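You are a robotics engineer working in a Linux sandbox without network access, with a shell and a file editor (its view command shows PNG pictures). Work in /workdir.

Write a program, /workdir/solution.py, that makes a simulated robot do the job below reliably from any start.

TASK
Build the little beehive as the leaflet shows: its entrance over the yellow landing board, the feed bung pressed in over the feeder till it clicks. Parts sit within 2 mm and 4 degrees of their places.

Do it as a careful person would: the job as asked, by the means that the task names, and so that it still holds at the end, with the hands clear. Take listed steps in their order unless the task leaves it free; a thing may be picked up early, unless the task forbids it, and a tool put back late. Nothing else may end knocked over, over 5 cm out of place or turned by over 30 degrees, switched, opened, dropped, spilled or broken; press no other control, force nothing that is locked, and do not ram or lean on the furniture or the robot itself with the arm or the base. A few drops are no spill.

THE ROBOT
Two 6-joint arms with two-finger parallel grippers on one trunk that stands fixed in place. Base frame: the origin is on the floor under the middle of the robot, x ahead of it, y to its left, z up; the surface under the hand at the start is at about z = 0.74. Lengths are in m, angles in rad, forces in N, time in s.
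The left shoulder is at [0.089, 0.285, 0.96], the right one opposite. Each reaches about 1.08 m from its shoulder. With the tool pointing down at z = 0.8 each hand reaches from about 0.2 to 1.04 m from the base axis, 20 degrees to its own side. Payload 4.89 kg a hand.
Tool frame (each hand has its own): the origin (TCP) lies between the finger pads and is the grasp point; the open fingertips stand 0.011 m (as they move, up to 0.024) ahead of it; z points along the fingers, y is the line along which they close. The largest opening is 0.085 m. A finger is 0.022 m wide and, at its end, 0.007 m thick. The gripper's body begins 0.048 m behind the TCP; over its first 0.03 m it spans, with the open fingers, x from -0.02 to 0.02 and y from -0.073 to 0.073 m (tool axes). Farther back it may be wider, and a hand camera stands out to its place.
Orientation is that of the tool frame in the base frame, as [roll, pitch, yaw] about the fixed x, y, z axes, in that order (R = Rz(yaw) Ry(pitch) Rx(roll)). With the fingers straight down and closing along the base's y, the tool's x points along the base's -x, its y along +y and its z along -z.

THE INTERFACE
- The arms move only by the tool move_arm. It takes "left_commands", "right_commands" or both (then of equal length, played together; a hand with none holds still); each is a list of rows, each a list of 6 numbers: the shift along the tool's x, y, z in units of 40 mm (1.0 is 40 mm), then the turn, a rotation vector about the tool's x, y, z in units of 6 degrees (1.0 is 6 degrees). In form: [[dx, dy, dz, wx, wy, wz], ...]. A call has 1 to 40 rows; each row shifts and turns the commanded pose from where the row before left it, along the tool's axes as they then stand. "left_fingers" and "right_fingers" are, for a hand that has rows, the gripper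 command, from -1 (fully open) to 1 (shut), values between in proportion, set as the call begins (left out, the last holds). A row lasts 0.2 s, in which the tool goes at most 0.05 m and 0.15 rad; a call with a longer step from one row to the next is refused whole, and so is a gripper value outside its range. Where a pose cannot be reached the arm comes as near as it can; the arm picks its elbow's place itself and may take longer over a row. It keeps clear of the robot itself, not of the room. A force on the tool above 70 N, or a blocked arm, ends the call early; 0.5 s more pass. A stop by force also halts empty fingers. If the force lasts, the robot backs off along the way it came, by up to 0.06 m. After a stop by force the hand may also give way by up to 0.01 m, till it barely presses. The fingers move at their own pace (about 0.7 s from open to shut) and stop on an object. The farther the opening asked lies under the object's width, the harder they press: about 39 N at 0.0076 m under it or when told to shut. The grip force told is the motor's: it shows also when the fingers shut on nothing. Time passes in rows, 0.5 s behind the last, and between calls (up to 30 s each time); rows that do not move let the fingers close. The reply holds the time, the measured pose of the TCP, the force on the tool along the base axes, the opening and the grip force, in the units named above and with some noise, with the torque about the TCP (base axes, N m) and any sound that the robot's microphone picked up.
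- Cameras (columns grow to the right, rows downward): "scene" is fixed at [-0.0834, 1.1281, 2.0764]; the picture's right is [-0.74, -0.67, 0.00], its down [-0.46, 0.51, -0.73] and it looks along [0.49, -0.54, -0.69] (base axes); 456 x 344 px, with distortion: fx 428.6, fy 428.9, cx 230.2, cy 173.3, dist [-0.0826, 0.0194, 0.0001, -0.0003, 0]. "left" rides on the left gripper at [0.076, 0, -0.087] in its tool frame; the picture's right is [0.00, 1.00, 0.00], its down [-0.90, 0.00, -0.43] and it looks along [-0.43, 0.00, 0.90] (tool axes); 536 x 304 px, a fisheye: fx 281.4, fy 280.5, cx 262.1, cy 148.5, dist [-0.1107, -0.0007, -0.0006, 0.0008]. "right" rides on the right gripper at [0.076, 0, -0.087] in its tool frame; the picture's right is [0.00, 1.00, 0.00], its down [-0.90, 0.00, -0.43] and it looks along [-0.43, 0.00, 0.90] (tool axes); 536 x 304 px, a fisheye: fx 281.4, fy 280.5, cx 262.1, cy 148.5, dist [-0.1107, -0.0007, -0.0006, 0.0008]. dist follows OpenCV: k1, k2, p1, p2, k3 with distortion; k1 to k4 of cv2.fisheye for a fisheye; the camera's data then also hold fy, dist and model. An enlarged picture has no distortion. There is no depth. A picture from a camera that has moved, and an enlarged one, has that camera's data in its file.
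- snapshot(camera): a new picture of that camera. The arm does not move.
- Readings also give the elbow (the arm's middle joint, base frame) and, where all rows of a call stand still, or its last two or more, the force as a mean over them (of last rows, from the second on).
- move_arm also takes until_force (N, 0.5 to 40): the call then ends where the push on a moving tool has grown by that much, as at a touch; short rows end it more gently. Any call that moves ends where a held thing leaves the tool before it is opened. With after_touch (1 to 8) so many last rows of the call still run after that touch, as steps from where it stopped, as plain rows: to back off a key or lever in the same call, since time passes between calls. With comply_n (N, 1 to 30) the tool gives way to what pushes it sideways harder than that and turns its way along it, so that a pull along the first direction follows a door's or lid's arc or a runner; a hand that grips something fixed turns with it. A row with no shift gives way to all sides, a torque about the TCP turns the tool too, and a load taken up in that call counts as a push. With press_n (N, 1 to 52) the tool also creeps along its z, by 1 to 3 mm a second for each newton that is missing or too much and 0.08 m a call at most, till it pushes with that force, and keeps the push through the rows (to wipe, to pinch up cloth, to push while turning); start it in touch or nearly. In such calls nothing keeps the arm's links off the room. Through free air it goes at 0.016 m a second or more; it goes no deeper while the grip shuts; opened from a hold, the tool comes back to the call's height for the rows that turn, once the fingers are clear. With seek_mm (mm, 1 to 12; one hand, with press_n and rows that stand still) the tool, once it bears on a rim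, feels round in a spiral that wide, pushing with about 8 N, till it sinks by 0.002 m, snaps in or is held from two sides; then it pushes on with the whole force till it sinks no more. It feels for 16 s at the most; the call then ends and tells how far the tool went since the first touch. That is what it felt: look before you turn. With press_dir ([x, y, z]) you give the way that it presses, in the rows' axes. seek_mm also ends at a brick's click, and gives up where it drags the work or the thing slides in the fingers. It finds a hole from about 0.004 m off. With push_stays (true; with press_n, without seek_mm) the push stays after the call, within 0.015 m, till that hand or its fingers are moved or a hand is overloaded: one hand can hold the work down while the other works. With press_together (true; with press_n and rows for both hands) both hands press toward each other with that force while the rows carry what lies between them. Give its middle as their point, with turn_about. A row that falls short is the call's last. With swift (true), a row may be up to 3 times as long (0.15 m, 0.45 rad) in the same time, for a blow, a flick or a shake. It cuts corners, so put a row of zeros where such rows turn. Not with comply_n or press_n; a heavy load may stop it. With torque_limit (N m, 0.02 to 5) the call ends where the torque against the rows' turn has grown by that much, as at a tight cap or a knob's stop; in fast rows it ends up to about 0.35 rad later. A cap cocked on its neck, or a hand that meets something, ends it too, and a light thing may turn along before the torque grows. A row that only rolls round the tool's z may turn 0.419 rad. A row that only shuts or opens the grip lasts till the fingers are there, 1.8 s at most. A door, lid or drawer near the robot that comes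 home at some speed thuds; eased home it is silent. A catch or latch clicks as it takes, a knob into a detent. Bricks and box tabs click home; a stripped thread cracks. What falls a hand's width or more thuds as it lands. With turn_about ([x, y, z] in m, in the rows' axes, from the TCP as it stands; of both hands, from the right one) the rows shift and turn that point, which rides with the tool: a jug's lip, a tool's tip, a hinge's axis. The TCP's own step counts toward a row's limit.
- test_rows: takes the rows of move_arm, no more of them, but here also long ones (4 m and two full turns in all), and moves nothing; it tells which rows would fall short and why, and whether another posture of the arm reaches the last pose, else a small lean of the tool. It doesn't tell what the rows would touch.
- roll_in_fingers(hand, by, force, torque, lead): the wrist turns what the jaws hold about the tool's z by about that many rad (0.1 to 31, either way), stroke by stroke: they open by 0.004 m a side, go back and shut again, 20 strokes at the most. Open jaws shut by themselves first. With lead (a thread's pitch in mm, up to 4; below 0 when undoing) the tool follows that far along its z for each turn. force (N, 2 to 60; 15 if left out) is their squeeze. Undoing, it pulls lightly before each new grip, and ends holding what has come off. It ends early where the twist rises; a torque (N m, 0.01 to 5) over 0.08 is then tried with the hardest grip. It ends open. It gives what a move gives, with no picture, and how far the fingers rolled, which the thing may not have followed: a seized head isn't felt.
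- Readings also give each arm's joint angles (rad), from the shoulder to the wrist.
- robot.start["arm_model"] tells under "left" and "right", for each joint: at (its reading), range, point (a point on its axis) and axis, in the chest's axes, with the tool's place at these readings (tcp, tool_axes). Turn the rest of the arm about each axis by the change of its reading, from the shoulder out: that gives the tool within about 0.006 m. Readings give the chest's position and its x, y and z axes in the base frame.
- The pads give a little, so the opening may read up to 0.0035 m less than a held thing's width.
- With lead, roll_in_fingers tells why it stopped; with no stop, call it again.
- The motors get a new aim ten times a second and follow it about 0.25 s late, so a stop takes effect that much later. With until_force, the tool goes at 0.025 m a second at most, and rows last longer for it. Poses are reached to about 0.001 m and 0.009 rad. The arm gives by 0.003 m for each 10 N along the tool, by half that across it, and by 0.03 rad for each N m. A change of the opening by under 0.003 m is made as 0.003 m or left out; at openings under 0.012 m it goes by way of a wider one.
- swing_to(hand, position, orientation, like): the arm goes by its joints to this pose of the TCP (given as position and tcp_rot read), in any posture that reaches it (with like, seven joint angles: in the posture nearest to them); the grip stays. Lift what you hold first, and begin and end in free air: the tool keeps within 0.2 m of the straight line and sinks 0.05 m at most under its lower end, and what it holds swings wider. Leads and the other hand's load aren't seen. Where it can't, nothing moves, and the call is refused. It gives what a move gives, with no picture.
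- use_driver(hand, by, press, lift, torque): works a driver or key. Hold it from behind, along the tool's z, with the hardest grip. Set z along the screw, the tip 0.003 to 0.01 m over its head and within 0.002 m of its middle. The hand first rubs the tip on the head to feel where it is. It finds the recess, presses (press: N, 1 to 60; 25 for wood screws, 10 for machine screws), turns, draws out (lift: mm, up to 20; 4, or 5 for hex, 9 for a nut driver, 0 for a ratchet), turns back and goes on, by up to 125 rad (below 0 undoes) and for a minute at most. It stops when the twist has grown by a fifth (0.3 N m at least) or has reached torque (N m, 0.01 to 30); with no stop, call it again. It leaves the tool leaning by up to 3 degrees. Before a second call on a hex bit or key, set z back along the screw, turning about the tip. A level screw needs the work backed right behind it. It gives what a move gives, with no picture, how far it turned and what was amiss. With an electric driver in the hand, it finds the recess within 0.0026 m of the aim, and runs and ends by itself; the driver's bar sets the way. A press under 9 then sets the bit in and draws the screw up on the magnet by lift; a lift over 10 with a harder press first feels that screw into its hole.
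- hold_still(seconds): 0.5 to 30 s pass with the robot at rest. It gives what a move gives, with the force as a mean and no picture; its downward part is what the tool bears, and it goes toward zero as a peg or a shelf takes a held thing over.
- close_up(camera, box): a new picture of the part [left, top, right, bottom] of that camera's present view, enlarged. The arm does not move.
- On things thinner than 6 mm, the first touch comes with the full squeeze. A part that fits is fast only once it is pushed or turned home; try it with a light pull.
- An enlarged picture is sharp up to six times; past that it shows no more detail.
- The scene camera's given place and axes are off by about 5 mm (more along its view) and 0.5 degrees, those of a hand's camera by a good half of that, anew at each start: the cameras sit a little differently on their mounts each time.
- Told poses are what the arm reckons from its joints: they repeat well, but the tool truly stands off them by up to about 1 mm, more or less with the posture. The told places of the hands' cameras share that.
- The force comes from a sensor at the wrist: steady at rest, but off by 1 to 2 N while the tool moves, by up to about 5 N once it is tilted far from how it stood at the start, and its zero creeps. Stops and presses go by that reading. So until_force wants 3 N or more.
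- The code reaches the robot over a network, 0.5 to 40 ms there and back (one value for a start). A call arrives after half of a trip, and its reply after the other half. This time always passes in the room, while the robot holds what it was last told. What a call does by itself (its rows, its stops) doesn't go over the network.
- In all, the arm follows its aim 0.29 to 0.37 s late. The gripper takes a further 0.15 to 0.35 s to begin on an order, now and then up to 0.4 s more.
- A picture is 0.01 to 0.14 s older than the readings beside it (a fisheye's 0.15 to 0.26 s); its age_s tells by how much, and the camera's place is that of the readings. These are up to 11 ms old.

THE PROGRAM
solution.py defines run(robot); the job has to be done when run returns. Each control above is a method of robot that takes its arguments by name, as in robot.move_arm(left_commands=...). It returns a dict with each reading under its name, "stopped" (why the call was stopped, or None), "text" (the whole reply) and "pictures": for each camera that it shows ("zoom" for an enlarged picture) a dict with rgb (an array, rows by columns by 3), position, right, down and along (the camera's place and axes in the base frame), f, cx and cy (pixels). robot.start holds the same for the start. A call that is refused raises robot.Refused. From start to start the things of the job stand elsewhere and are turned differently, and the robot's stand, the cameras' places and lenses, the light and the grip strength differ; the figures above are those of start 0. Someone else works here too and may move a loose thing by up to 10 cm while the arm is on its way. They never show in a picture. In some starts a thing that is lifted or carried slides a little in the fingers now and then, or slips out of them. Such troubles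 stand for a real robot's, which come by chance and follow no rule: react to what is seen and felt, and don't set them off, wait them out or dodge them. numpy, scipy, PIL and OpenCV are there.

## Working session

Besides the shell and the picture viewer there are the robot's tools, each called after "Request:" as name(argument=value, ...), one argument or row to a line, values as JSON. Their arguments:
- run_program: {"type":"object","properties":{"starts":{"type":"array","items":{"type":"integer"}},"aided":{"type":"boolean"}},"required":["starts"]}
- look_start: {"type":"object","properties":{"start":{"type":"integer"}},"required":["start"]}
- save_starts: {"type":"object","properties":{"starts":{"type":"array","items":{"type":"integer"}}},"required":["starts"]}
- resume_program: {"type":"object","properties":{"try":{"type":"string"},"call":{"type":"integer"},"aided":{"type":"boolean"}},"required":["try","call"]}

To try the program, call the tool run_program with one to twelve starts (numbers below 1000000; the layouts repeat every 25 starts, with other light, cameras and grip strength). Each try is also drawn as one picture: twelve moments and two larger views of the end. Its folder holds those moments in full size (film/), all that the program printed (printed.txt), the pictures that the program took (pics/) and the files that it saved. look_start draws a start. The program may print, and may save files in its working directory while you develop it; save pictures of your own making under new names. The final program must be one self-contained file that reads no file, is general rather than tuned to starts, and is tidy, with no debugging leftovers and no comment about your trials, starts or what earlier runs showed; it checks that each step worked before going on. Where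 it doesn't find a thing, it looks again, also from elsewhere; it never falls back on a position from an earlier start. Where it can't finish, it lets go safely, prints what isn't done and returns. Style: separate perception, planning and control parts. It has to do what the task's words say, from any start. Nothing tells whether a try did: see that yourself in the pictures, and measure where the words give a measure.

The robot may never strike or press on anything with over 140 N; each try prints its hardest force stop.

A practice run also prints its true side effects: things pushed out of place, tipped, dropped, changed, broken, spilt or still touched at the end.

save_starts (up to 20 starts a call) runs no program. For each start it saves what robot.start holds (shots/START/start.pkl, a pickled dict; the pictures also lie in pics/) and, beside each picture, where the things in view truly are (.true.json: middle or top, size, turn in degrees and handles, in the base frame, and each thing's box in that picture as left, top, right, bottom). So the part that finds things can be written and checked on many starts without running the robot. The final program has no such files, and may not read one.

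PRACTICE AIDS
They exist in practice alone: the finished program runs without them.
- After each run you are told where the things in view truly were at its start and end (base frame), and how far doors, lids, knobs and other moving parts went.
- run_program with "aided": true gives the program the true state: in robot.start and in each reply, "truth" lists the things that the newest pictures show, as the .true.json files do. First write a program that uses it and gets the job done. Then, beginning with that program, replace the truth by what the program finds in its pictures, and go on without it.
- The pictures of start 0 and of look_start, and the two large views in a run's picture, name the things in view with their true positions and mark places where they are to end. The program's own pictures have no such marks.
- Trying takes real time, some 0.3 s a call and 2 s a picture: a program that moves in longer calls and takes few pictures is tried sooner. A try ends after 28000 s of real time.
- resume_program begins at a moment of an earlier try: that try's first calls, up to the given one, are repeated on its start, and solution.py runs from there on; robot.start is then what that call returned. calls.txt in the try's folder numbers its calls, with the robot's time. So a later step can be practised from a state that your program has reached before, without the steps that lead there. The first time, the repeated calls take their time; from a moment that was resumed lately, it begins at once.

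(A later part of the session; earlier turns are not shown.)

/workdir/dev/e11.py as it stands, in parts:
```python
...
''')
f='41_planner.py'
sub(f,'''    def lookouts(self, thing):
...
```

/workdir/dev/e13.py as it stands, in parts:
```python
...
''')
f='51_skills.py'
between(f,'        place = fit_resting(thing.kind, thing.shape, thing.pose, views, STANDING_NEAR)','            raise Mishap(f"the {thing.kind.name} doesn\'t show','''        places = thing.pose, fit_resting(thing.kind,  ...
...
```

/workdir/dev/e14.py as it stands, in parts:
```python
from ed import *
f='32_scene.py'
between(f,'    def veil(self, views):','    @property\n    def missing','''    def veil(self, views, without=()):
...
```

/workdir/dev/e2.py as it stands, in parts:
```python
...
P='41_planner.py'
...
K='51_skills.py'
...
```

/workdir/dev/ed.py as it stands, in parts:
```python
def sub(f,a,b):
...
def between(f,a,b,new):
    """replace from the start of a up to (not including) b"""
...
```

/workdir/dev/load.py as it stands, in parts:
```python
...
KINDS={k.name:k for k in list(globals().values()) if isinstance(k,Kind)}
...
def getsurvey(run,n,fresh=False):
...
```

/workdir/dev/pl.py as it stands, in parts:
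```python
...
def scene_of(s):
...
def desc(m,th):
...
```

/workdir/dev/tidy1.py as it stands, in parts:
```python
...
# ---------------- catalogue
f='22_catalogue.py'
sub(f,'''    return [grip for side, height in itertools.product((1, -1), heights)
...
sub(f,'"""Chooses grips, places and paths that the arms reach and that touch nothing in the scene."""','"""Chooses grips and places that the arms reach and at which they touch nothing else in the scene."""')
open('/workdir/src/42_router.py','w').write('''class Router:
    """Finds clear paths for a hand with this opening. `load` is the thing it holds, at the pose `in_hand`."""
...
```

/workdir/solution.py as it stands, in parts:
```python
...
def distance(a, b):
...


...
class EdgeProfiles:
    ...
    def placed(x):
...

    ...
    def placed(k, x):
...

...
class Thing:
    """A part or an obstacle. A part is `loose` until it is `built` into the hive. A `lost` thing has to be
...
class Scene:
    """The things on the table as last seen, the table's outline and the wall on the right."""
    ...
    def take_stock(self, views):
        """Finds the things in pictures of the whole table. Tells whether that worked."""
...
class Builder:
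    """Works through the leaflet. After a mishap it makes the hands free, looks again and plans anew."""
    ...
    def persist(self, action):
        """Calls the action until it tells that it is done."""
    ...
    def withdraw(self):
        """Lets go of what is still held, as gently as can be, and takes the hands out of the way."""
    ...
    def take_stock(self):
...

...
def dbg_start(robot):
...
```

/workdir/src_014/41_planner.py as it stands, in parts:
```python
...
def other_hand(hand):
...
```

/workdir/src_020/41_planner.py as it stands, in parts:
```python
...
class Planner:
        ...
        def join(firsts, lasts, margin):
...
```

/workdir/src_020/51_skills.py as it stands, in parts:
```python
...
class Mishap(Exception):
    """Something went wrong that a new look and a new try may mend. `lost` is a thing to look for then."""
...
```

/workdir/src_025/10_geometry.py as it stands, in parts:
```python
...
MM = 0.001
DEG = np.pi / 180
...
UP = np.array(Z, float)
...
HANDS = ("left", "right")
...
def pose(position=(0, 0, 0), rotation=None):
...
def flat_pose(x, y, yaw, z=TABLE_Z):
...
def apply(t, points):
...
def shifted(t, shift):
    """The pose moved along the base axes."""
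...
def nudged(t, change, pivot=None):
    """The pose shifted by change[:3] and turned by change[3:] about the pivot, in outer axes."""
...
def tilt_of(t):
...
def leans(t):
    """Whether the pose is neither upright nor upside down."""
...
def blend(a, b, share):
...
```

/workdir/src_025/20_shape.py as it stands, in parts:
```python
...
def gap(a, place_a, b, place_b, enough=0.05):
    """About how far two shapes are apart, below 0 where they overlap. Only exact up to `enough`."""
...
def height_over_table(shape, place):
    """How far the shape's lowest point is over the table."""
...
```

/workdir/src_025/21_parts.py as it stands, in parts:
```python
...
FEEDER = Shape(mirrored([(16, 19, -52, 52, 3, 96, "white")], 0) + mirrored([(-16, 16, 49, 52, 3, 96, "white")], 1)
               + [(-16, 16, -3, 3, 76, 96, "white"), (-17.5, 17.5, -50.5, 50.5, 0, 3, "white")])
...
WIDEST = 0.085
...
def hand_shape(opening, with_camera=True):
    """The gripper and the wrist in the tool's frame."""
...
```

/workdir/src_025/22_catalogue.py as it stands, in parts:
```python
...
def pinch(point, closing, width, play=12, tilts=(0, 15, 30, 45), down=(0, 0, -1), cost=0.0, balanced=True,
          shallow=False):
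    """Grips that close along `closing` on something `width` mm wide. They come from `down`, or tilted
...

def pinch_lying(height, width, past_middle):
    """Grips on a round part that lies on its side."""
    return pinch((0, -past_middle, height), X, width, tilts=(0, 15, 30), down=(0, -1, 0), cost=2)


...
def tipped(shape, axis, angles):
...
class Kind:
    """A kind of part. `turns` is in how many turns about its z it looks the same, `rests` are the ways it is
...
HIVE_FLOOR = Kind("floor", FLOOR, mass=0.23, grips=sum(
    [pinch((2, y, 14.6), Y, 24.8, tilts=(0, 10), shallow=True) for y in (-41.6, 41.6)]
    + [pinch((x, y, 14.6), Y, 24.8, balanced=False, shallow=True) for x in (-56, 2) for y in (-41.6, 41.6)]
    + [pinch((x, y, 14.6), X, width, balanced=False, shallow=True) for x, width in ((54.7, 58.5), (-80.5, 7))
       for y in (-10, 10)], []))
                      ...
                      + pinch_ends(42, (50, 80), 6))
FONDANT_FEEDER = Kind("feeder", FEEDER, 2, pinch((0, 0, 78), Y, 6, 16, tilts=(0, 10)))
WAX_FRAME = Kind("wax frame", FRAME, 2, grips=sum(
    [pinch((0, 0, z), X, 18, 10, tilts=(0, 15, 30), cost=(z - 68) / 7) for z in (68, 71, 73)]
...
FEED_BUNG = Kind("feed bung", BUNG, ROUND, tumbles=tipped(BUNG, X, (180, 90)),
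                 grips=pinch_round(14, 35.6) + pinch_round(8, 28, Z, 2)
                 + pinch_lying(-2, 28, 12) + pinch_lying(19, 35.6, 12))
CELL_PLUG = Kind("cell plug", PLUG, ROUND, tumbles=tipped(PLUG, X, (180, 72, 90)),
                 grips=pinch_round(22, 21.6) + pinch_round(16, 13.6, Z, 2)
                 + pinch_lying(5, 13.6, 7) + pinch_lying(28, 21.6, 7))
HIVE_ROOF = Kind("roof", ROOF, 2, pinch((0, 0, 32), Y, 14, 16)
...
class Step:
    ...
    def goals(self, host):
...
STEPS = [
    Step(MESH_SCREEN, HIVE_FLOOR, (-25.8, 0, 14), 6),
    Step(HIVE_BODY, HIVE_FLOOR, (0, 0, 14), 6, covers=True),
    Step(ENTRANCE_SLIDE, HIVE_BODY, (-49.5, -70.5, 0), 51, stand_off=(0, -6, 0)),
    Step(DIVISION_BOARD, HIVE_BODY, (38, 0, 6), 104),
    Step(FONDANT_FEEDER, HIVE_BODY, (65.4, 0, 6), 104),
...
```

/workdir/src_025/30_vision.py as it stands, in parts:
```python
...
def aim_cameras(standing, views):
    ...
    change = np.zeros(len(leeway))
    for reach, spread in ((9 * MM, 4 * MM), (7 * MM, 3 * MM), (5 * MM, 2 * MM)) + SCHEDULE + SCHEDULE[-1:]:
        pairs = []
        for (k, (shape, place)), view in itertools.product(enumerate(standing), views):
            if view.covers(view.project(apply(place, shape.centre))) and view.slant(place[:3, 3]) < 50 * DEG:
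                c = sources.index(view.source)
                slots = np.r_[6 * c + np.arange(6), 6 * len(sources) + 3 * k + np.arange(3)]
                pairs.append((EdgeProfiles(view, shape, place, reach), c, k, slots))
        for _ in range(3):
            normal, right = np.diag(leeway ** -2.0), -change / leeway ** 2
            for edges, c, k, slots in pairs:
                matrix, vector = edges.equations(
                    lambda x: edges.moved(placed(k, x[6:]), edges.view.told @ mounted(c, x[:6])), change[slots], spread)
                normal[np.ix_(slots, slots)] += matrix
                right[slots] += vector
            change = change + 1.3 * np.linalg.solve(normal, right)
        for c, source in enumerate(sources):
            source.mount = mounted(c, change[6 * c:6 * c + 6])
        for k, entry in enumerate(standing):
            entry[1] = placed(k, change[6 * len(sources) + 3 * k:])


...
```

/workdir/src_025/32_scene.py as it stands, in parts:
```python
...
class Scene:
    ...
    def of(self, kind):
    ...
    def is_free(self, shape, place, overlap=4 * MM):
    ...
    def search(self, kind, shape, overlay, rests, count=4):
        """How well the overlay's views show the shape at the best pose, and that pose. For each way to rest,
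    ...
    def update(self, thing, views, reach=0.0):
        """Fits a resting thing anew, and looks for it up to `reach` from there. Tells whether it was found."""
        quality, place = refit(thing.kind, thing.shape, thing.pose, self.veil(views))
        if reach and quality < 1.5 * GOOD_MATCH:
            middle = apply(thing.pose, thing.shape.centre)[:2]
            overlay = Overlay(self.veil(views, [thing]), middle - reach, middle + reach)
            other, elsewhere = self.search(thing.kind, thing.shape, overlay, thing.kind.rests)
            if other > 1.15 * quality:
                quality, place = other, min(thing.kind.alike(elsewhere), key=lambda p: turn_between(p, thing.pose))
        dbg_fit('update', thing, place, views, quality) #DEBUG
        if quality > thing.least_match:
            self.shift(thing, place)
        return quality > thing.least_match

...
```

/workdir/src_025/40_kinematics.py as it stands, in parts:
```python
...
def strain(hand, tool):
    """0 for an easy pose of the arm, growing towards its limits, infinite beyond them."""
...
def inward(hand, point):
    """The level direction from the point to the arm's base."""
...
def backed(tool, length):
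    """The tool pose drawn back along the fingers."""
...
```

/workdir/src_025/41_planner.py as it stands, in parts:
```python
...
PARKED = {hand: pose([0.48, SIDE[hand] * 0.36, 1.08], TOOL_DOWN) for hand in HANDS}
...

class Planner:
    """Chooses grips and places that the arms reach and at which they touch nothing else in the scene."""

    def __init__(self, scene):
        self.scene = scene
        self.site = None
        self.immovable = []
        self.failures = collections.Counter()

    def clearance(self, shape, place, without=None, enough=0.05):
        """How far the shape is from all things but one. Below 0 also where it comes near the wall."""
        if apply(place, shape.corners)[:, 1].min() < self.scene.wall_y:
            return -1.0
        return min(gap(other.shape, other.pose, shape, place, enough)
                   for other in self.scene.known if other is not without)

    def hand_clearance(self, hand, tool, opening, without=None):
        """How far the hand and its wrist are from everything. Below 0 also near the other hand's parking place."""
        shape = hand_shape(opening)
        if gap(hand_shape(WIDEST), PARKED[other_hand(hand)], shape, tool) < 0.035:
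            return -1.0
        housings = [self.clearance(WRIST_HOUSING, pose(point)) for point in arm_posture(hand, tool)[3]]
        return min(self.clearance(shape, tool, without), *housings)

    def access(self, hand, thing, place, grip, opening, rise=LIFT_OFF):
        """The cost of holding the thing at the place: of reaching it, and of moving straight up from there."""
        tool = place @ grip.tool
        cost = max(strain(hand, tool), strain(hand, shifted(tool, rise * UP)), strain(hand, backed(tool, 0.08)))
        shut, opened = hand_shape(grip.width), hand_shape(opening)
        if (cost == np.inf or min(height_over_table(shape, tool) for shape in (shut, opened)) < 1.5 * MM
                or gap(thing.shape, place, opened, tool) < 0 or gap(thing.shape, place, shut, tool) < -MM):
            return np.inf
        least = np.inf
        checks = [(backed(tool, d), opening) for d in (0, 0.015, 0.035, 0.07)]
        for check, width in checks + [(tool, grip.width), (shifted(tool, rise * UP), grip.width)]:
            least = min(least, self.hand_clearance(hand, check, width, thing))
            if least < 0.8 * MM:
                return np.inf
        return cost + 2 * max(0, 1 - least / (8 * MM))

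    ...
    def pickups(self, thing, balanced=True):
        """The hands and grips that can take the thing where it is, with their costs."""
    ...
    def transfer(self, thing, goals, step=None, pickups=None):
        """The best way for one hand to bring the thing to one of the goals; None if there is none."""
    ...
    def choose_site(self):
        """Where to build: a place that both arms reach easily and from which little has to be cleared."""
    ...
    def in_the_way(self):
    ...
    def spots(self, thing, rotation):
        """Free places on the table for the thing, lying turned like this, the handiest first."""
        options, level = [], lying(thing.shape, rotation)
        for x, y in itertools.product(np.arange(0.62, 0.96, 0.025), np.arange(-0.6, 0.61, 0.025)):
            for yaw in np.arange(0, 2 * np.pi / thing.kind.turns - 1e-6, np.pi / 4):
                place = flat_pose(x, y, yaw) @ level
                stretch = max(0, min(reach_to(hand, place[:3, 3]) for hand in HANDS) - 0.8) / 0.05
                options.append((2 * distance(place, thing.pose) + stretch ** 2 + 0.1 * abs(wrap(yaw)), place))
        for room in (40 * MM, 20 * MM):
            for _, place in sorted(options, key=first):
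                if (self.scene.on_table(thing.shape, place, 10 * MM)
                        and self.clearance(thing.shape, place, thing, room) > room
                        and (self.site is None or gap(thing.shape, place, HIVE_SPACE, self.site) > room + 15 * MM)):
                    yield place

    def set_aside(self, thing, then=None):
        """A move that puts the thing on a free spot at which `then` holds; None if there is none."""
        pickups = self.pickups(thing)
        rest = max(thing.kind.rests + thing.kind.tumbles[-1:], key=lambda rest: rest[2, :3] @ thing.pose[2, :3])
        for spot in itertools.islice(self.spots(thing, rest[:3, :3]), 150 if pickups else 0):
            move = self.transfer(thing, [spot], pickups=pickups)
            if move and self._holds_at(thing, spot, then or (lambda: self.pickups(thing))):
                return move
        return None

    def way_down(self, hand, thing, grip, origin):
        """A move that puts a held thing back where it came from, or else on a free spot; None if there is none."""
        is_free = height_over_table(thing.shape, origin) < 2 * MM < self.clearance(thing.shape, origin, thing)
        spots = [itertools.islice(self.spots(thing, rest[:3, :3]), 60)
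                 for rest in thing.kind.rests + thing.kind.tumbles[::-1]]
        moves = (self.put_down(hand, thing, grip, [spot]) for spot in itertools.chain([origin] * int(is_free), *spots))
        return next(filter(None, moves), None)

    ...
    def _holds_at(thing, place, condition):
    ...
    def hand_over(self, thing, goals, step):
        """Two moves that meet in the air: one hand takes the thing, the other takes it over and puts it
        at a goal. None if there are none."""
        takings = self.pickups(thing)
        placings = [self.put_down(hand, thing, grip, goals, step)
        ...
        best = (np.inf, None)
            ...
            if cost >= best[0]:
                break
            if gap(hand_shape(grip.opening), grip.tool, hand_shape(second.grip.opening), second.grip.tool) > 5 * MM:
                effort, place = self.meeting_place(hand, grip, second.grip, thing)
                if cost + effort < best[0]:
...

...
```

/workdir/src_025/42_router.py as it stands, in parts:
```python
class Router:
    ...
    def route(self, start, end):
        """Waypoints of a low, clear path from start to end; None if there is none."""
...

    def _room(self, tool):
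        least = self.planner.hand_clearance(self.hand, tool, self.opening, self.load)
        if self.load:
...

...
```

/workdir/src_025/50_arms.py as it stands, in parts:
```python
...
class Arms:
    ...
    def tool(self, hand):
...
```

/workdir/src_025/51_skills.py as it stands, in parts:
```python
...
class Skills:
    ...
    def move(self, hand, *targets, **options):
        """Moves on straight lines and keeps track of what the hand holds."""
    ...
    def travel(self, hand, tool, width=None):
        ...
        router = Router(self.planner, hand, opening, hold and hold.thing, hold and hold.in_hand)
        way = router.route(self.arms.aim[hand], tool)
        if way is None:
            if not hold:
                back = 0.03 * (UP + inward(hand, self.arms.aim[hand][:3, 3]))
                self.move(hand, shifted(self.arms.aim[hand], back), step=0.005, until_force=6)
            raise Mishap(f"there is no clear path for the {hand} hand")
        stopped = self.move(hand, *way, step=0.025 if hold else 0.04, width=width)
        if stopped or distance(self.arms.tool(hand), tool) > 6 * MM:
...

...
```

```bash
cd /workdir; grep -n "cell plug\|MISHAP" runs/025_start59/log.txt | head -20; cat dev/pl.py; cat src/33_hold.py; grep -n "^7[0-9][0-9]\.\|^8[0-1][0-9]\." runs/025_start59/moves.txt | cut -c1-260 | head -60
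```

```text
8:  locate cell plug q0.39 (needs 0.14) [ 0.809 -0.43   0.74 ]
114:STEP cell plug right tilt 0 cost 1.2 t=682.9
115:  #64 update cell plug q0.53 d[-0.   0.2  0. ] r[-0. -0. -0.] | err[ 0.5 -1.   0.4] yaw 0.0 tilt 0
116:MISHAP the fingers missed the cell plug 710.7
117:STEP cell plug right tilt 0 cost 1.2 t=710.7
118:  #65 update cell plug q0.05 d[-26.1  99.2   0.1] r[ 0.  0. -0.] | err[ 12.5 -10.8   7.5] yaw 6.0 tilt 69
119:MISHAP the cell plug is not where it was 724.7
120:  fallen cell plug heights [0] [0.04 0.05 0.1  0.1  0.33 0.33]
121:  #66 fallen h0 tilt 70 cell plug q0.33 d[-38.7 109.3  -7.3] r[69.  16.8 23.2] | err[-0.1 -0.7  0.1] yaw 2.9 tilt 69
122:STEP cell plug left tilt 0 cost 1.5 t=748.7
123:  #67 update cell plug q0.36 d[-0.1  0.2  0.3] r[-4.3 -2.2 -1.5] | err[-0.2 -0.5  0.4] yaw 1.3 tilt 69
124:  #68 held 0.16 0.38+ 0.38 cell plug q0.38 d[-1.1 -1.3  1.4] r[ 0.   4.1 -0.1] | err[-1.6  0.6  1.2] yaw 5.4 tilt 69
125:  #69 held 0.38+ 0.38 0.39 cell plug q0.38 d[ 0.1  0.  -0.1] r[-0.  0. -0.] | err[-0.9 -0.2  0.1] yaw -12.3 tilt 45
126:  #70 taker cell plug q0.81 d[-0.5 -0.2 -0.5] r[ 0.1  0.3 -0.3] | err[-0.2  0.4  0.2] yaw -12.6 tilt 45
127:MISHAP the fingers met something on their way to the cell plug 810.7
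128:  #71 held 0.32 0.38+ 0.39 cell plug q0.38 d[-0.6 -0.3  1.5] r[ 0.   2.6 -0.1] | err[-2.5  0.4  2.6] yaw 2.4 tilt 65
129:STEP cell plug right tilt 30 cost 4.0 t=830.0
130:  #72 update cell plug q0.16 d[-0.9  1.4 -2.2] r[-8.  -3.8 11.4] | err[-4.1  2.9 -2.8] yaw 11.6 tilt 91
131:MISHAP the cell plug has moved 839.6
132:STEP cell plug right tilt 30 cost 4.6 t=839.6
from load import *
from dims import truth_pose,PARTS
import time
KN={'hive floor':HIVE_FLOOR,'hive body':HIVE_BODY,'mesh screen':MESH_SCREEN,'fondant feeder':FONDANT_FEEDER,'wax frame':WAX_FRAME,'division board':DIVISION_BOARD,'crown board':CROWN_BOARD,'hive roof':HIVE_ROOF,'feed bung':FEED_BUNG,'cell plug':CELL_PLUG,'entrance slide':ENTRANCE_SLIDE,'bung block':BUNG_BLOCK,'frame rack':FRAME_RACK}
def scene_of(s):
    sc=Scene()
    for t in all_truth(s):
        if t['name'] in KN:
            k=KN[t['name']]; sc.things.append(Thing(k,truth_pose(t) if k.grips else flat_pose(*t['centre'][:2],t['yaw']*DEG)))
    c=np.vstack([apply(t.pose,t.shape.corners)[:,:2] for t in sc.things]); x0=c[:,0].min()-0.0
    sc.table=cv2.convexHull(np.float32([[x0,-0.66],[x0,0.55],[1.25,0.55],[1.25,-0.66]]))
    sc.wall_y=min(c[:,1].min()-0.2,-0.55)
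    r=sc.of(HIVE_ROOF)[0]
    sc.things.append(Thing(LEAFLET_STAND,flat_pose(apply(r.pose,r.shape.corners)[:,0].max()+0.025,-0.35,0)))
    return sc
def desc(m,th):
    t=th.pose@m.grip.tool
    return f"{m.hand[0]}{np.degrees(np.arccos(-t[2,2])):.0f}:{m.cost:.1f}"+(f"d{m.drop/MM:.0f}" if m.drop else '')
def do(P,th,m,tag,out,step=None):
    a=shifted(th.pose@m.grip.tool,LIFT_OFF*UP); b=shifted(m.goal@m.grip.tool,((step.depth*MM+0.018)*UP+P.site[:3,:3]@np.multiply(step.stand_off,MM)) if step else LIFT_OFF*UP)
    r=Router(P,m.hand,m.grip.width,th,inverse(m.grip.tool)).route(a,b)
    out.append(f"{tag}{th.kind.name[:3]} {desc(m,th)}{'' if r else ' NOROUTE'}"); th.pose=m.goal
def sim(s):
    sc=scene_of(s); P=Planner(sc); out=[]
    miss=[k.name for k in KN.values() if not sc.of(k)]
    fl=sc.of(HIVE_FLOOR)[0]
    pk=P.pickups(fl)
    if not pk or pk[0][0]>2.5:
        m=P.drag(fl)
        if m: out.append(f'dragfloor {desc(m,fl)} {distance(m.goal,fl.pose)/MM:.0f}'); fl.pose=m.goal
        else: out.append('NODRAG floor')
    P.site=P.choose_site()
    if P.site is None: return out+['NOSITE']
    out.append(f"site {P.site[:2,3].round(2)} {yaw_of(P.site)/DEG:.0f}")
    for th in P.in_the_way():
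        m=P.set_aside(th)
        if m: do(P,th,m,'aside ',out); out[-1]+=str(th.pose[:2,3].round(2))
        else: out.append('NOASIDE '+th.kind.name); sc.things.remove(th)
    if P.site is not fl.pose:
        m=P.transfer(fl,[P.site])
        if m: do(P,fl,m,'',out)
        else: out.append('NOFLOOR'); fl.pose=P.site
    fl.built=True
    for st in STEPS:
        c=[t for t in sc.of(st.kind) if t.loose]
        if not c: continue
        th=c[0]; goals=st.kind.alike(sc.of(st.host)[0].pose@pose(np.array(st.seat)*MM))
        m=P.transfer(th,goals,st)
        if (not m or m.cost>4) and st.kind in (HIVE_BODY,HIVE_ROOF):
            d=P.drag(th)
            if d: out.append(f'drag({m and round(m.cost,1)}) {desc(d,th)} {distance(d.goal,th.pose)/MM:.0f}'); th.pose=d.goal; m=P.transfer(th,goals,st)
            else: out.append('NODRAG')
        if not m and st.kind is ENTRANCE_SLIDE:
            h=P.hand_over(th,goals,st)
            if h: out.append('over '+desc(h[0],th)); th.pose=h[0].goal; m=h[1]
        if not m:
            a=P.set_aside(th,lambda:P.transfer(th,goals,st))
            if a: do(P,th,a,'stage ',out); m=P.transfer(th,goals,st)
        if m: do(P,th,m,'',out,st)
        else: out.append('FAIL '+st.kind.name); th.pose=goals[0]
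        th.built=True
    return out+miss
if __name__=='__main__':
    for s in map(int,sys.argv[1:]):
        t0=time.time(); o=sim(s); print(s,f'{time.time()-t0:.0f}s',*o,sep=' | ',flush=True)
# ======================================================================================
# Perception: how a thing sits in the fingers
# ======================================================================================

AS_GRIPPED = leeway_of((2, 0.7, 0.1), (0.05, 0.05, 0.3))
GRIPPED_ASIDE = leeway_of((9, 2, 0.1), (0.05, 0.05, 2))
FIRM_IN_HAND = leeway_of((0.5, 0.5, 0.05), (0.8, 0.3, 0.3))
SLID_DOWN = leeway_of((0.5, 0.8, 9), (0.8, 2.5, 0.4))
LOOSE_IN_HAND = leeway_of((4, 1, 4), (1, 4, 0.5))
SLID_ANYHOW = leeway_of((14, 1.5, 12), (1.5, 18, 1))
IN_OTHER_HAND = leeway_of((5, 5, 2), (3, 3, 3))


def level_axes(tool):
    """Level across the fingers' closing line, level along it, and up."""
    closing = unit(tool[:3, 1] * [1, 1, 0])
    return np.c_[np.cross(closing, UP), closing, UP]


@dataclasses.dataclass
class Hold:
    """A thing in a hand: its pose in the tool's frame, the opening it gave, and where it came from.

    One picture tells badly how far off a thing is. It is `gauged` once it has been measured in the fingers while
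    still standing at a known height; `bias` then leads from the pose that a picture suggests to the true one."""
    thing: Thing
    grip: Grip
    in_hand: np.ndarray
    opening: float
    origin: np.ndarray
    gauged: bool = False
    bias: np.ndarray = dataclasses.field(default_factory=lambda: np.eye(4))

    def gauge(self, tool, views):
        """Measures the thing just gripped, which still stands where it stood. Tells whether it is there."""
        thing = self.thing
        if tilt_of(thing.pose) > 2 * DEG:
            return self.measure(tool, views)
        fits = [fit_pose(thing.shape, tool @ self.in_hand, views, leeway, tool[:3, 3], level_axes(tool))
                for leeway in (AS_GRIPPED, GRIPPED_ASIDE)]
        place = plainest(thing.shape, fits, views)[1]
        dbg_fit('grasped', thing, place, views, match(thing.shape, place, views), tool, self) #DEBUG
        self.in_hand, thing.pose, self.gauged = inverse(tool) @ place, place, True
        self.bias = self.in_hand @ inverse(self._fit(tool, place, views, LOOSE_IN_HAND)) @ tool
        dbg('    bias', (apply(self.bias, [0, 0, 0.02]) / MM - [0, 0, 20]).round(1), (rot_vector(self.bias[:3, :3]) / DEG).round(1)) #DEBUG
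        return is_there(thing.shape, place, views, thing.least_match)

    def measure(self, tool, views):
        """Measures how the thing sits in the fingers now. Tells whether it was seen there."""
        shape, expected = self.thing.shape, tool @ inverse(self.bias) @ self.in_hand
        firm = self._fit(tool, expected, views, FIRM_IN_HAND)
        free = self._fit(tool, self._fit(tool, expected, views, SLID_ANYHOW), views, LOOSE_IN_HAND)
        if self.gauged:
            lower = shifted(expected, -7 * MM * UP)
            slid = fit_pose(shape, lower, views, SLID_DOWN, self._pads(tool), level_axes(tool))
            quality, seen = plainest(shape, [firm, slid], views)
            if match(shape, free, views) > 1.3 * quality + 0.05:
                seen = free
            tag = 'held' + ''.join(' %.2f%s' % (match(shape, f, views), '*' * (f is seen)) for f in (firm, slid, free)) #DEBUG
            place = self._in_line(tool, tool @ self.bias @ inverse(tool) @ seen, views[0].eye)
        else:
            loose = self._fit(tool, expected, views, LOOSE_IN_HAND)
            place = seen = plainest(shape, [firm, loose, free], views)[1]
            tag = 'held' + ''.join(' %.2f%s' % (match(shape, f, views), '+' * (f is place)) for f in (firm, loose, free)) #DEBUG
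        dbg_fit(tag, self.thing, place, views, match(shape, seen, views), tool, self) #DEBUG
        if not is_there(shape, seen, views, POOR_MATCH):
            return False
        self.in_hand, self.thing.pose = inverse(tool) @ place, place
        return True

    def _pads(self, tool):
        return apply(tool, [0, 0, fingertip_ahead(self.grip.width) - 6 * MM])

    def _fit(self, tool, start, views, leeway):
        return fit_pose(self.thing.shape, start, views, leeway, self._pads(tool), tool[:3, :3])

    def _in_line(self, tool, place, eye):
        """The pose moved along the line of sight so as to take back most of any level shift between the pads.
        Things slide down in the fingers, not sideways."""
        pads, level = self._pads(tool), level_axes(tool)[:, 0]
        sideways = (apply(place @ inverse(tool @ self.in_hand), pads) - pads) @ level
        sight = unit(apply(place, self.thing.shape.centre) - eye)
        return shifted(place, -sight * sideways * (sight @ level) / ((sight @ level) ** 2 + 0.15))


240:702.2 right 2 {} [0.8081, -0.4301, 0.8304] F [-0.5, -0.2, 0.1] [0.07, -0.09, 0.03] w 0.034 0.2  
241:705.2 right 12 {'until_force': 6} [0.808, -0.4302, 0.785] F [0.1, -0.3, 0.1] [0.06, -0.01, 0.04] w 0.034 0.0  
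242:706.8 right 2 {'right_fingers': 1.0} [0.808, -0.4302, 0.7849] F [0.0, -0.4, 0.1] [0.08, -0.03, 0.04] w 0.0 34.5  
243:708.4 right 2 {'right_fingers': 0.2094117647058823} [0.808, -0.4302, 0.7849] F [0.2, -0.2, 0.2] [0.05, 0.01, 0.04] w 0.034 0.1  
244:709.7 right 3 {} [0.808, -0.4302, 0.8153] F [0.1, 0.2, -0.4] [0.01, 0.0, 0.01] w 0.034 0.0  
245:710.7 right 2 {} [0.808, -0.4309, 0.8654] F [-0.2, 0.1, -0.4] [-0.01, -0.04, 0.01] w 0.034 0.0  
246:720.6 right 5 {'right_fingers': 0.2094117647058823} [0.7186, -0.4295, 0.874] F [-0.3, 0.3, -0.3] [-0.03, -0.06, 0.0] w 0.034 0.2  
247:723.7 right 5 {'right_fingers': 0.2094117647058823} [0.8082, -0.4297, 0.8734] F [-0.5, -0.4, 0.1] [0.08, -0.1, 0.02] w 0.034 0.1  
248:733.3 right 31 {'right_fingers': -1.0} [0.8142, -0.4498, 0.8794] F [0.3, 0.0, -0.2] [0.03, 0.03, 0.01] w 0.0848 0.0  
249:742.4 right 35 {'right_fingers': -1.0} [0.8323, -0.3899, 0.8725] F [-0.3, -0.9, -0.4] [0.16, -0.08, 0.02] w 0.0848 0.0  
250:747.7 right 16 {'right_fingers': -1.0} [0.7689, -0.4062, 0.8732] F [-0.4, -0.2, -0.6] [0.04, -0.09, 0.03] w 0.0848 0.1  
251:777.4 right 7 {'right_fingers': 0.2094117647058823} [0.6795, -0.3372, 0.8528] F [-0.8, -0.6, -0.5] [0.11, -0.17, 0.05] w 0.034 0.1  
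252:781.1 right 5 {'right_fingers': 0.2094117647058823} [0.7582, -0.2983, 0.8545] F [-1.1, -0.1, -0.7] [0.0, -0.2, 0.05] w 0.034 0.1  
253:783.6 right 2 {} [0.7623, -0.3063, 0.8117] F [-0.6, -0.9, 0.1] [0.17, -0.12, 0.06] w 0.034 0.0  
254:786.8 right 12 {'until_force': 6} [0.7696, -0.3235, 0.7709] F [-1.1, -0.5, -0.2] [0.09, -0.17, 0.09] w 0.034 0.0  
255:788.2 right 2 {'right_fingers': 1.0} [0.7696, -0.3234, 0.771] F [-1.4, -0.7, -0.1] [0.12, -0.22, 0.11] w 0.0216 43.0  
256:792.2 right 7 {'until_force': 15} [0.7698, -0.3232, 0.7962] F [-1.2, -0.5, -1.1] [0.04, -0.2, 0.07] w 0.0216 42.8  
257:799.6 right 31 {} [0.6596, -0.0083, 0.9605] F [0.8, -0.1, 1.7] [-0.15, 0.1, 0.09] w 0.0216 42.9  
258:804.8 left 11 {'left_fingers': 0.2094117647058823} [0.6589, 0.0688, 1.0095] F [-3.4, 0.0, -1.8] [-0.21, -0.3, 0.39] w 0.0336 0.1  
259:806.9 left 1 {} [0.659, 0.0511, 0.9913] F [-3.2, 0.4, -1.1] [-0.18, -0.29, 0.38] w 0.0336 0.0  
260:809.6 left 12 {'until_force': 6} [0.6586, 0.0283, 0.9683] F [-3.5, 0.2, -1.2] [-0.19, -0.3, 0.39] w 0.0336 0.6 stopped in row 11 (left hand): the force on the tool changed by as much as was asked (hand on the other arm);  
261:810.7 left 2 {} [0.6589, 0.071, 1.0113] F [-3.0, 0.0, -1.8] [-0.19, -0.26, 0.35] w 0.0336 0.0  
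262:813.8 left 11 {} [0.4803, 0.3609, 1.0815] F [0.6, -0.5, 0.3] [0.09, 0.04, 0.03] w 0.0336 0.1  
```

```bash
cd /workdir/dev; cat > t1.py <<'EOF'
from ed import *
# A: both hands, open and shut
sub('41_planner.py','''            if gap(hand_shape(grip.opening), grip.tool, hand_shape(second.grip.opening), second.grip.tool) > 5 * MM:
''','''            if hands_apart(grip, second.grip) > 4 * MM:
''')
sub('41_planner.py','''class Planner:
''','''def hands_apart(a, b):
    """How far two hands with these grips on one thing stay apart, be their fingers open or shut."""
    return min(gap(hand_shape(width_a), a.tool, hand_shape(width_b), b.tool)
               for width_a in (a.width, a.opening) for width_b in (b.width, b.opening))


class Planner:
''')
# B
sub('32_scene.py','self.search(thing.kind, thing.shape, overlay, thing.kind.rests)','self.search(thing.kind, thing.shape, overlay, thing.kind.rests + thing.kind.tumbles)')
# C
sub('41_planner.py','''        if apply(place, shape.corners)[:, 1].min() < self.scene.wall_y:
            return -1.0
        return min(gap(other.shape, other.pose, shape, place, enough)
                   for other in self.scene.known if other is not without)
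''','''        from_wall = apply(place, shape.corners)[:, 1].min() - self.scene.wall_y
        gaps = (gap(other.shape, other.pose, shape, place, enough) for other in self.scene.known if other is not without)
        return from_wall if from_wall < 0 else min(gaps)
''')
sub('41_planner.py','''        if gap(hand_shape(WIDEST), PARKED[other_hand(hand)], shape, tool) < 0.035:
            return -1.0
''','''        from_hand = gap(hand_shape(WIDEST), PARKED[other_hand(hand)], shape, tool) - 0.035
        if from_hand < 0:
            return from_hand
''')
sub('42_router.py','''    def _room(self, tool):
''','''    def way_out(self, tool):
        """A small move up from a pose that has no clear path, which gains most room."""
        lean = np.cross(tool[:3, 2], -UP)
        ways = [(0, 0, 0), inward(self.hand, tool[:3, 3]), Y, (0, -1, 0)]
        options = []
        for way, turn in itertools.product(ways, (0, 0.25)):
            out = nudged(tool, np.r_[0.03 * (UP + way), turn * lean])
            room = min(self._room(out), 0.03) + min(self._room(blend(tool, out, 0.5)), 0)
            options.append((min(strain(self.hand, out), 10) / 200 - room - turn / 100, out))
        return min(options, key=first)[1]

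    def _room(self, tool):
''')
sub('51_skills.py','''        way = router.route(self.arms.aim[hand], tool)
        if way is None:
            if not hold:
                back = 0.03 * (UP + inward(hand, self.arms.aim[hand][:3, 3]))
                self.move(hand, shifted(self.arms.aim[hand], back), step=0.005, until_force=6)
            raise Mishap(f"there is no clear path for the {hand} hand")
''','''        for _ in range(3):
            way = router.route(self.arms.aim[hand], tool)
            if way or self.move(hand, router.way_out(self.arms.aim[hand]), step=0.005, until_force=6):
                break
        if way is None:
            raise Mishap(f"there is no clear path for the {hand} hand")
''')
# D
sub('22_catalogue.py','''def pinch_lying(height, width, past_middle):
    """Grips on a round part that lies on its side."""
    return pinch((0, -past_middle, height), X, width, tilts=(0, 15, 30), down=(0, -1, 0), cost=2)
''','''def pinch_lying(height, width, past_middle, tilts=(0, 15, 30)):
    """Grips on a round part that lies on its side."""
    return pinch((0, -past_middle, height), X, width, tilts=tilts, down=(0, -1, 0), cost=2)
''')
sub('22_catalogue.py','+ pinch_lying(-2, 28, 12) + pinch_lying(19, 35.6, 12))','+ pinch_lying(-2, 28, 12) + pinch_lying(19, 35.6, 12) + pinch_lying(25, 35.6, 12, (45, 60)))')
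sub('22_catalogue.py','+ pinch_lying(5, 13.6, 7) + pinch_lying(28, 21.6, 7))','+ pinch_lying(5, 13.6, 7) + pinch_lying(28, 21.6, 7) + pinch_lying(33, 21.6, 7, (45, 60)))')
sub('41_planner.py','np.arange(0, 2 * np.pi / thing.kind.turns - 1e-6, np.pi / 4):','np.arange(0, 2 * np.pi / (1 if leans(level) else thing.kind.turns) - 1e-6, np.pi / 4):')
EOF
python3 t1.py; cd ..; awk 'length>120 && !/#DEBUG/' src/*.py; python3 - <<'EOF'
import re
t=open('/workdir/runs/025_start59/calls.txt').read().splitlines()
print(len(t)); print('\n'.join(x[:200] for x in t[-12:]))
for x in t:
    if re.search(r'\b(69[0-9]|7[0-4][0-9])\.\d',x[:40]): print(x[:120])
EOF
tail -14 runs/025_start59/moves.txt | cut -c1-200
```

```text
        gaps = (gap(other.shape, other.pose, shape, place, enough) for other in self.scene.known if other is not without)
574
563 974.5 s move_arm
564 976.0 s move_arm
565 977.2 s move_arm
566 978.2 s move_arm
567 982.5 s move_arm
568 986.8 s move_arm
569 991.0 s move_arm
570 995.0 s move_arm
571 999.0 s move_arm
572 1003.0 s move_arm
573 1006.9 s move_arm
574 1011.1 s move_arm
387 696.0 s move_arm
388 697.1 s hold_still
389 697.1 s snapshot
390 699.8 s move_arm
391 700.9 s hold_still
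392 700.9 s snapshot
393 702.2 s move_arm
394 705.2 s move_arm
395 706.8 s move_arm
396 708.4 s move_arm
397 709.7 s move_arm
398 710.7 s move_arm
399 720.6 s move_arm
400 721.6 s hold_still
401 721.7 s snapshot
402 723.7 s move_arm
403 724.7 s hold_still
404 724.7 s snapshot
405 733.3 s move_arm
406 734.4 s hold_still
407 734.4 s snapshot
408 742.4 s move_arm
409 743.4 s hold_still
410 743.4 s snapshot
411 747.7 s move_arm
412 748.7 s hold_still
413 748.7 s snapshot
971.4 right 24 {} [0.7797, -0.3342, 0.772] F [1.1, -0.2, 1.1] [-0.03, 0.08, 0.09] w 0.0216 42.8  
973.5 right 1 {} [0.7794, -0.3336, 0.769] F [1.2, -0.1, 4.2] [-0.14, 0.0, 0.1] w 0.0216 42.6  
974.5 right 10 {'until_force': 3.0} [0.7793, -0.3337, 0.769] F [0.4, -0.2, 3.0] [-0.05, -0.01, 0.06] w 0.0216 42.8 stopped in row 2 (right hand): the force on the tool changed by as much as was asked;
976.0 right 2 {'right_fingers': 0.2094117647058823} [0.7793, -0.3337, 0.769] F [0.4, 0.2, 1.5] [-0.09, -0.01, 0.07] w 0.0332 0.1  
977.2 right 3 {} [0.7899, -0.3518, 0.7905] F [1.2, -0.5, 0.5] [0.04, 0.14, 0.07] w 0.0332 0.0  
978.2 right 2 {} [0.8069, -0.3812, 0.8269] F [0.6, -0.2, 0.7] [0.01, 0.05, 0.02] w 0.0332 0.0  
982.5 right 9 {'until_force': 6} [0.7775, -0.383, 0.857] F [1.6, -0.2, 0.7] [0.01, 0.17, 0.14] w 0.0332 0.1  
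986.8 right 9 {'until_force': 6} [0.7472, -0.3848, 0.8862] F [1.4, -0.6, 1.2] [0.01, 0.11, 0.09] w 0.0332 0.1  
991.0 right 9 {'until_force': 6} [0.7175, -0.3861, 0.9161] F [1.4, -0.3, 0.7] [0.04, 0.13, 0.09] w 0.0332 0.0  
995.0 right 9 {'until_force': 6} [0.688, -0.3876, 0.946] F [1.7, -0.4, 1.0] [0.01, 0.16, 0.12] w 0.0332 0.0  
999.0 right 9 {'until_force': 6} [0.6578, -0.3895, 0.9758] F [0.9, -0.5, 1.1] [0.01, 0.07, 0.05] w 0.0332 0.0  
1003.0 right 9 {'until_force': 6} [0.6283, -0.3907, 1.0052] F [1.2, -0.6, 1.5] [-0.01, 0.07, 0.06] w 0.0332 0.0  
1006.9 right 9 {'until_force': 6} [0.5986, -0.3923, 1.0354] F [1.2, -0.4, 0.4] [0.07, 0.14, 0.08] w 0.0332 0.0  
1011.1 right 9 {'until_force': 6} [0.569, -0.3943, 1.0649] F [1.1, -0.5, 0.7] [0.05, 0.11, 0.06] w 0.0332 0.1  
```

```bash
cd /workdir/dev; cat > t2.py <<'EOF'
from ed import *
sub('41_planner.py','''        gaps = (gap(other.shape, other.pose, shape, place, enough) for other in self.scene.known if other is not without)
        return from_wall if from_wall < 0 else min(gaps)
''','''        if from_wall < 0:
            return from_wall
        return min(gap(other.shape, other.pose, shape, place, enough)
                   for other in self.scene.known if other is not without)
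''')
sub('41_planner.py','for d in (0, 0.015, 0.035, 0.07)]','for d in (0, 0.015, 0.035, 0.08)]')
between('41_planner.py','''        rest = max(thing.kind.rests + thing.kind.tumbles[-1:]''','''    def way_down''','''        rests = sorted(thing.kind.rests + thing.kind.tumbles[-1:], key=lambda rest: -rest[2, :3] @ thing.pose[2, :3])
        for rest in rests[:2] if pickups else []:
            for spot in itertools.islice(self.spots(thing, rest[:3, :3]), 150):
                move = self.transfer(thing, [spot], pickups=pickups)
                if move and self._holds_at(thing, spot, then or (lambda: self.pickups(thing))):
                    return move
        return None

''')
between('42_router.py','    def way_out','    def _room','''    def way_out(self, tool):
        """The small move that gains most room, from a pose from which there is no clear path."""
        rise, upright = UP * (tool[2, 3] < PARKED[self.hand][2, 3]), np.cross(tool[:3, 2], -UP)
        options = []
        for way, turn in itertools.product(((0, 0, 0), inward(self.hand, tool[:3, 3]), Y, (0, -1, 0)), (0, 0.25)):
            out = nudged(tool, np.r_[0.03 * (rise + way), turn * upright])
            room = min(self._room(out), 0.03) + min(self._room(blend(tool, out, 0.5)), 0)
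            options.append((min(strain(self.hand, out), 10) / 200 - room - turn / 100, out))
        return min(options, key=first)[1]

''')
sub('22_catalogue.py','''FONDANT_FEEDER = Kind("feeder", FEEDER, 2, pinch((0, 0, 78), Y, 6, 16, tilts=(0, 10)))
''','''FONDANT_FEEDER = Kind("feeder", FEEDER, 2, grips=sum(
    [pinch((0, 0, 78), Y, 6, 16, tilts=(0, 10)), pinch((0, 0, 85), Y, 6, 16, tilts=(45, 55), cost=4)]
    + [pinch((0, side * 20, 72), X, 38, 14, (30, 45, 60), (0, -side, 0), cost=4) for side in (1, -1)], []),
    tumbles=tipped(FEEDER, X, (90,)) + tipped(FEEDER, Y, (90,)))
''')
EOF
python3 t2.py; cat > pl2.py <<'EOF'
from pl import *
# planning for fallen things, offline
for s in map(int,sys.argv[2:]):
    sc=scene_of(s); P=Planner(sc); fl=sc.of(HIVE_FLOOR)[0]
    P.site=P.choose_site()
    for th in P.in_the_way(): sc.things.remove(th)
    fl.pose=P.site; fl.built=True; out=[]
    rng=np.random.default_rng(s)
    for st in STEPS:
        c=[t for t in sc.of(st.kind) if t.loose]
        if not c: continue
        th=c[0]; goals=st.goals(sc.of(st.host)[0].pose); p0=th.pose
        cases=[]
        if st.kind in (FEED_BUNG,CELL_PLUG,FONDANT_FEEDER) and st.kind.name[-4:] in sys.argv[1]:
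            for tb in st.kind.tumbles:
                for k in range(2000):
                    p=flat_pose(*(p0[:2,3]+rng.normal(size=2)*0.04),rng.uniform(0,6.28))@tb
                    if sc.is_free(th.shape,p,0): cases.append((f'{tilt_of(p)/DEG:.0f}h{height_over_table(th.shape,shifted(p,0*UP))/MM:.0f}x{abs(p[2,0]):.0f}',p)); break
        for tag,p in cases:
            th.pose=p; t0=time.time(); m=P.transfer(th,goals,st); r='direct '+desc(m,th) if m else None
            if not m:
                h=P.hand_over(th,goals,st)
                if h: r='over '+desc(h[0],th)+f' w{h[0].grip.width/MM:.0f}'
            if not r:
                a=P.set_aside(th,lambda:P.transfer(th,goals,st)); r='stage '+desc(a,th)+f' to{tilt_of(a.goal)/DEG:.0f}' if a else f'FAIL({len(P.pickups(th))})'
            out.append(f'{st.kind.name[-4:]} {tag} {r} {time.time()-t0:.0f}s')
        th.pose=goals[0]; th.built=True
    print(s,*out,sep=' | ',flush=True)
EOF
export OMP_NUM_THREADS=1; (timeout 550 python3 pl2.py bung,plug,eder 0 1 2 3 4 > /tmp/p1.txt 2>&1 &  timeout 550 python3 pl2.py bung,plug,eder 9 10 11 12 13 > /tmp/p2.txt 2>&1; wait); cat /tmp/p1.txt /tmp/p2.txt
```

```text
0 | bung 180h0x0 over r30:7.1 w28 77s | bung 90h0x0 over r0:4.4 w28 23s | plug 180h0x0 over l15:7.1 w14 151s | plug 72h0x0 direct r27:6.8 1s | plug 90h0x0 direct l45:7.2 1s
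1 | bung 180h0x0 over r30:7.1 w28 94s | bung 90h0x0 FAIL(0) 10s | plug 180h0x0 over l30:7.5 w14 60s | plug 72h0x0 stage r18:3.2 to90 29s | plug 90h0x0 direct r45:6.8 1s
9 | bung 180h0x0 over r30:7.1 w28 87s | bung 90h0x0 over r0:4.4 w36 20s | plug 180h0x0 over r15:7.1 w14 75s | plug 72h0x0 direct r27:6.9 0s | plug 90h0x0 over r0:4.4 w14 35s
10 | bung 180h0x0 over r30:7.1 w28 67s | bung 90h0x0 over r0:4.8 w36 14s | plug 180h0x0 over r15:7.1 w14 76s | plug 72h0x0 direct r42:4.8 0s | plug 90h0x0 over r30:8.3 w14 24s
```

```bash
cd /workdir/dev; sed -i 's/    for th in P.in_the_way(): sc.things.remove(th)/    for th in P.in_the_way():\n        m=P.set_aside(th)\n        if m: th.pose=m.goal\n        else: sc.things.remove(th)/' pl2.py; export OMP_NUM_THREADS=1; (timeout 400 python3 pl2.py eder 0 1 2 3 4 > /tmp/p1.txt 2>&1 &  timeout 400 python3 pl2.py eder 9 10 11 12 13 > /tmp/p2.txt 2>&1; wait); cat /tmp/p1.txt /tmp/p2.txt
```

```text
0 | eder 90h0x0 over r30:7.4 w38 2s | eder 90h0x1 FAIL(0) 1s
1 | eder 90h0x0 over r30:7.3 w38 2s | eder 90h0x1 direct r45:9.0 0s
2 | eder 90h0x0 FAIL(0) 1s | eder 90h0x1 FAIL(0) 1s
3 | eder 90h0x0 over l30:6.6 w38 1s | eder 90h0x1 FAIL(0) 1s
4 | eder 90h0x0 over l30:6.8 w38 4s | eder 90h0x1 FAIL(0) 1s
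9 | eder 90h0x0 over r30:6.5 w38 2s | eder 90h0x1 FAIL(0) 1s
10 | eder 90h0x0 over r30:7.2 w38 2s | eder 90h0x1 stage r45:9.0 to90 1s
11 | eder 90h0x0 over r30:6.6 w38 3s | eder 90h0x1 FAIL(0) 1s
12 | eder 90h0x0 over r30:7.1 w38 1s | eder 90h0x1 FAIL(0) 1s
13 | eder 90h0x0 over l30:7.9 w38 1s | eder 90h0x1 FAIL(0) 1s
```

```bash
cd /workdir/dev; cat > t3.py <<'EOF'
from pl import *
k=FONDANT_FEEDER
for depth in (85,87,88):
  for tl in (35,45,55,65):
    gs=pinch((0,0,depth),Y,6,16,tilts=(tl,))
    out=[]
    for yaw in range(0,360,30):
        p=flat_pose(0.78,0.1,yaw*DEG)@k.tumbles[-1]
        best=9
        for g in gs:
            t=p@g.tool
            if t[2,2]>0: continue
            own=gap(FEEDER,p,hand_shape(g.opening),t); h=height_over_table(hand_shape(g.opening),t)
            if h>0.0015: best=min(best,min(max(strain(hd,t),strain(hd,backed(t,0.08))) for hd in HANDS))
        out.append(f'{best:.1f}')
    print(depth,tl,f'own {own/MM:.1f}',*out)
EOF
python3 t3.py
```

```text
85 35 own 2.2 9.0 9.0 1.5 0.9 0.8 0.9 9.0 0.7 0.9 0.9 9.0 9.0
85 45 own 1.0 9.0 9.0 0.5 0.6 0.5 0.1 0.1 0.0 0.3 0.6 1.8 9.0
85 55 own -0.6 9.0 9.0 0.3 0.4 0.3 0.1 0.0 0.0 0.2 0.4 1.1 9.0
85 65 own -2.9 9.0 9.0 0.2 0.2 0.1 0.0 0.0 0.0 0.1 0.2 0.7 9.0
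87 35 own 3.4 9.0 9.0 1.6 0.9 0.8 0.9 9.0 0.7 0.9 0.9 9.0 9.0
87 45 own 2.4 9.0 9.0 0.6 0.6 0.5 0.1 0.1 0.0 0.3 0.6 1.8 9.0
87 55 own 1.0 9.0 9.0 0.3 0.4 0.3 0.1 0.0 0.0 0.2 0.4 1.1 9.0
87 65 own -1.1 9.0 9.0 0.1 0.2 0.1 0.0 0.0 0.0 0.1 0.2 0.7 9.0
88 35 own 4.0 9.0 9.0 1.6 0.9 0.8 0.9 9.0 0.7 0.9 0.9 9.0 9.0
88 45 own 3.2 9.0 9.0 0.6 0.6 0.5 0.1 0.1 0.0 0.3 0.6 1.8 9.0
88 55 own 1.8 9.0 9.0 0.3 0.4 0.3 0.1 0.0 0.0 0.2 0.4 1.1 9.0
88 65 own -0.2 9.0 9.0 0.1 0.2 0.1 0.0 0.0 0.0 0.1 0.2 0.7 9.0
```

```bash
cd /workdir/dev; python3 - <<'EOF'
from ed import *
sub('22_catalogue.py','pinch((0, 0, 85), Y, 6, 16, tilts=(45, 55), cost=4)','pinch((0, 0, 88), Y, 6, 16, tilts=(45, 60), cost=4)')
EOF
cat > mkres.py <<'EOF'
# python3 mkres.py RUN FIT NSTEPS_DONE  -> /workdir/dev/resume_tail.py (append to a dev build)
from load import *
import base64
run,n,done=sys.argv[1],int(sys.argv[2]),int(sys.argv[3])
vs,_=getsurvey(run,1,fresh=True); sc=Scene(); sc.take_stock(vs)
d=pickle.load(open(f'/workdir/runs/{run}/f{n:03d}.pkl','rb'))
things=[(d['kind'],d['before'])]
for b,l,h,p in d['hidden'][1:]:
    k=[k for k in KINDS.values() if k.shape.low.shape==l.shape and np.allclose(k.shape.low,l)]
    things.append((k[0].name,p))
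cams={v.hand:(v.source.mount,v.source.table_tone) for v in vs}
print([(a,p[:3,3].round(3)) for a,p in things])
blob=base64.b64encode(pickle.dumps(dict(things=[(a,p.tolist()) for a,p in things],cams=cams,table=sc.table,wall=sc.wall_y,done=done))).decode()
open('/workdir/dev/resume_tail.py','w').write(f'''
import base64
_R=pickle.loads(base64.b64decode("{blob}"))
def run(robot):
    robot=dbg_start(robot)
    st=dict(robot.hold_still(seconds=0.5)); st['pictures']={{h:robot.snapshot(camera=h)['pictures'][h] for h in HANDS}}; robot.start=st
    b=Builder(robot); K={{k.name:k for k in list(globals().values()) if isinstance(k,Kind)}}
    b.scene.things=[Thing(K[a],np.array(p)) for a,p in _R['things']]; b.scene.table=_R['table']; b.scene.wall_y=_R['wall']
    for h in HANDS: b.arms.cameras[h].mount,b.arms.cameras[h].table_tone=_R['cams'][h]
    fl=b.scene.of(HIVE_FLOOR)[0]; fl.built=True; b.planner.site=fl.pose
    for s in STEPS[:_R['done']]:
        g=s.goals(b.scene.of(s.host)[0].pose)[0]; t=min(b.scene.of(s.kind),key=lambda t:distance(t.pose,g)); t.built=True; b.placed[s]=t,'left'
    try:
        for s in STEPS[_R['done']:]: b.persist(functools.partial(b.do_step,s))
    finally: b.withdraw()
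''')
EOF
OMP_NUM_THREADS=1 python3 mkres.py 025_start59 65 10 | tail -3; cd ..; ./build.sh; cat dev/resume_tail.py >> solution.py
```

```text
  locate entrance slide q0.28 (needs 0.14) [0.788 0.517 0.74 ]
  locate bung block q0.56 (needs 0.14) [ 0.695 -0.376  0.74 ]
[('cell plug', array([ 0.809, -0.43 ,  0.74 ])), ('body', array([0.723, 0.019, 0.754])), ('roof', array([ 0.896, -0.228,  0.74 ])), ('crown board', array([0.723, 0.019, 0.86 ])), ('floor', array([0.723, 0.019, 0.74 ])), ('rack', array([0.722, 0.326, 0.74 ])), ('division board', array([0.761, 0.019, 0.76 ])), ('wax frame', array([0.733, 0.019, 0.776])), ('wax frame', array([0.697, 0.02 , 0.776])), ('wax frame', array([0.661, 0.02 , 0.776])), ('feeder', array([0.789, 0.018, 0.76 ])), ('mesh screen', array([0.698, 0.02 , 0.754])), ('feed bung', array([0.784, 0.018, 0.861])), ('entrance slide', array([ 0.673, -0.051,  0.754])), ('bung block', array([ 0.695, -0.376,  0.74 ])), ('leaflet', array([ 1.068, -0.284,  0.74 ]))]
```

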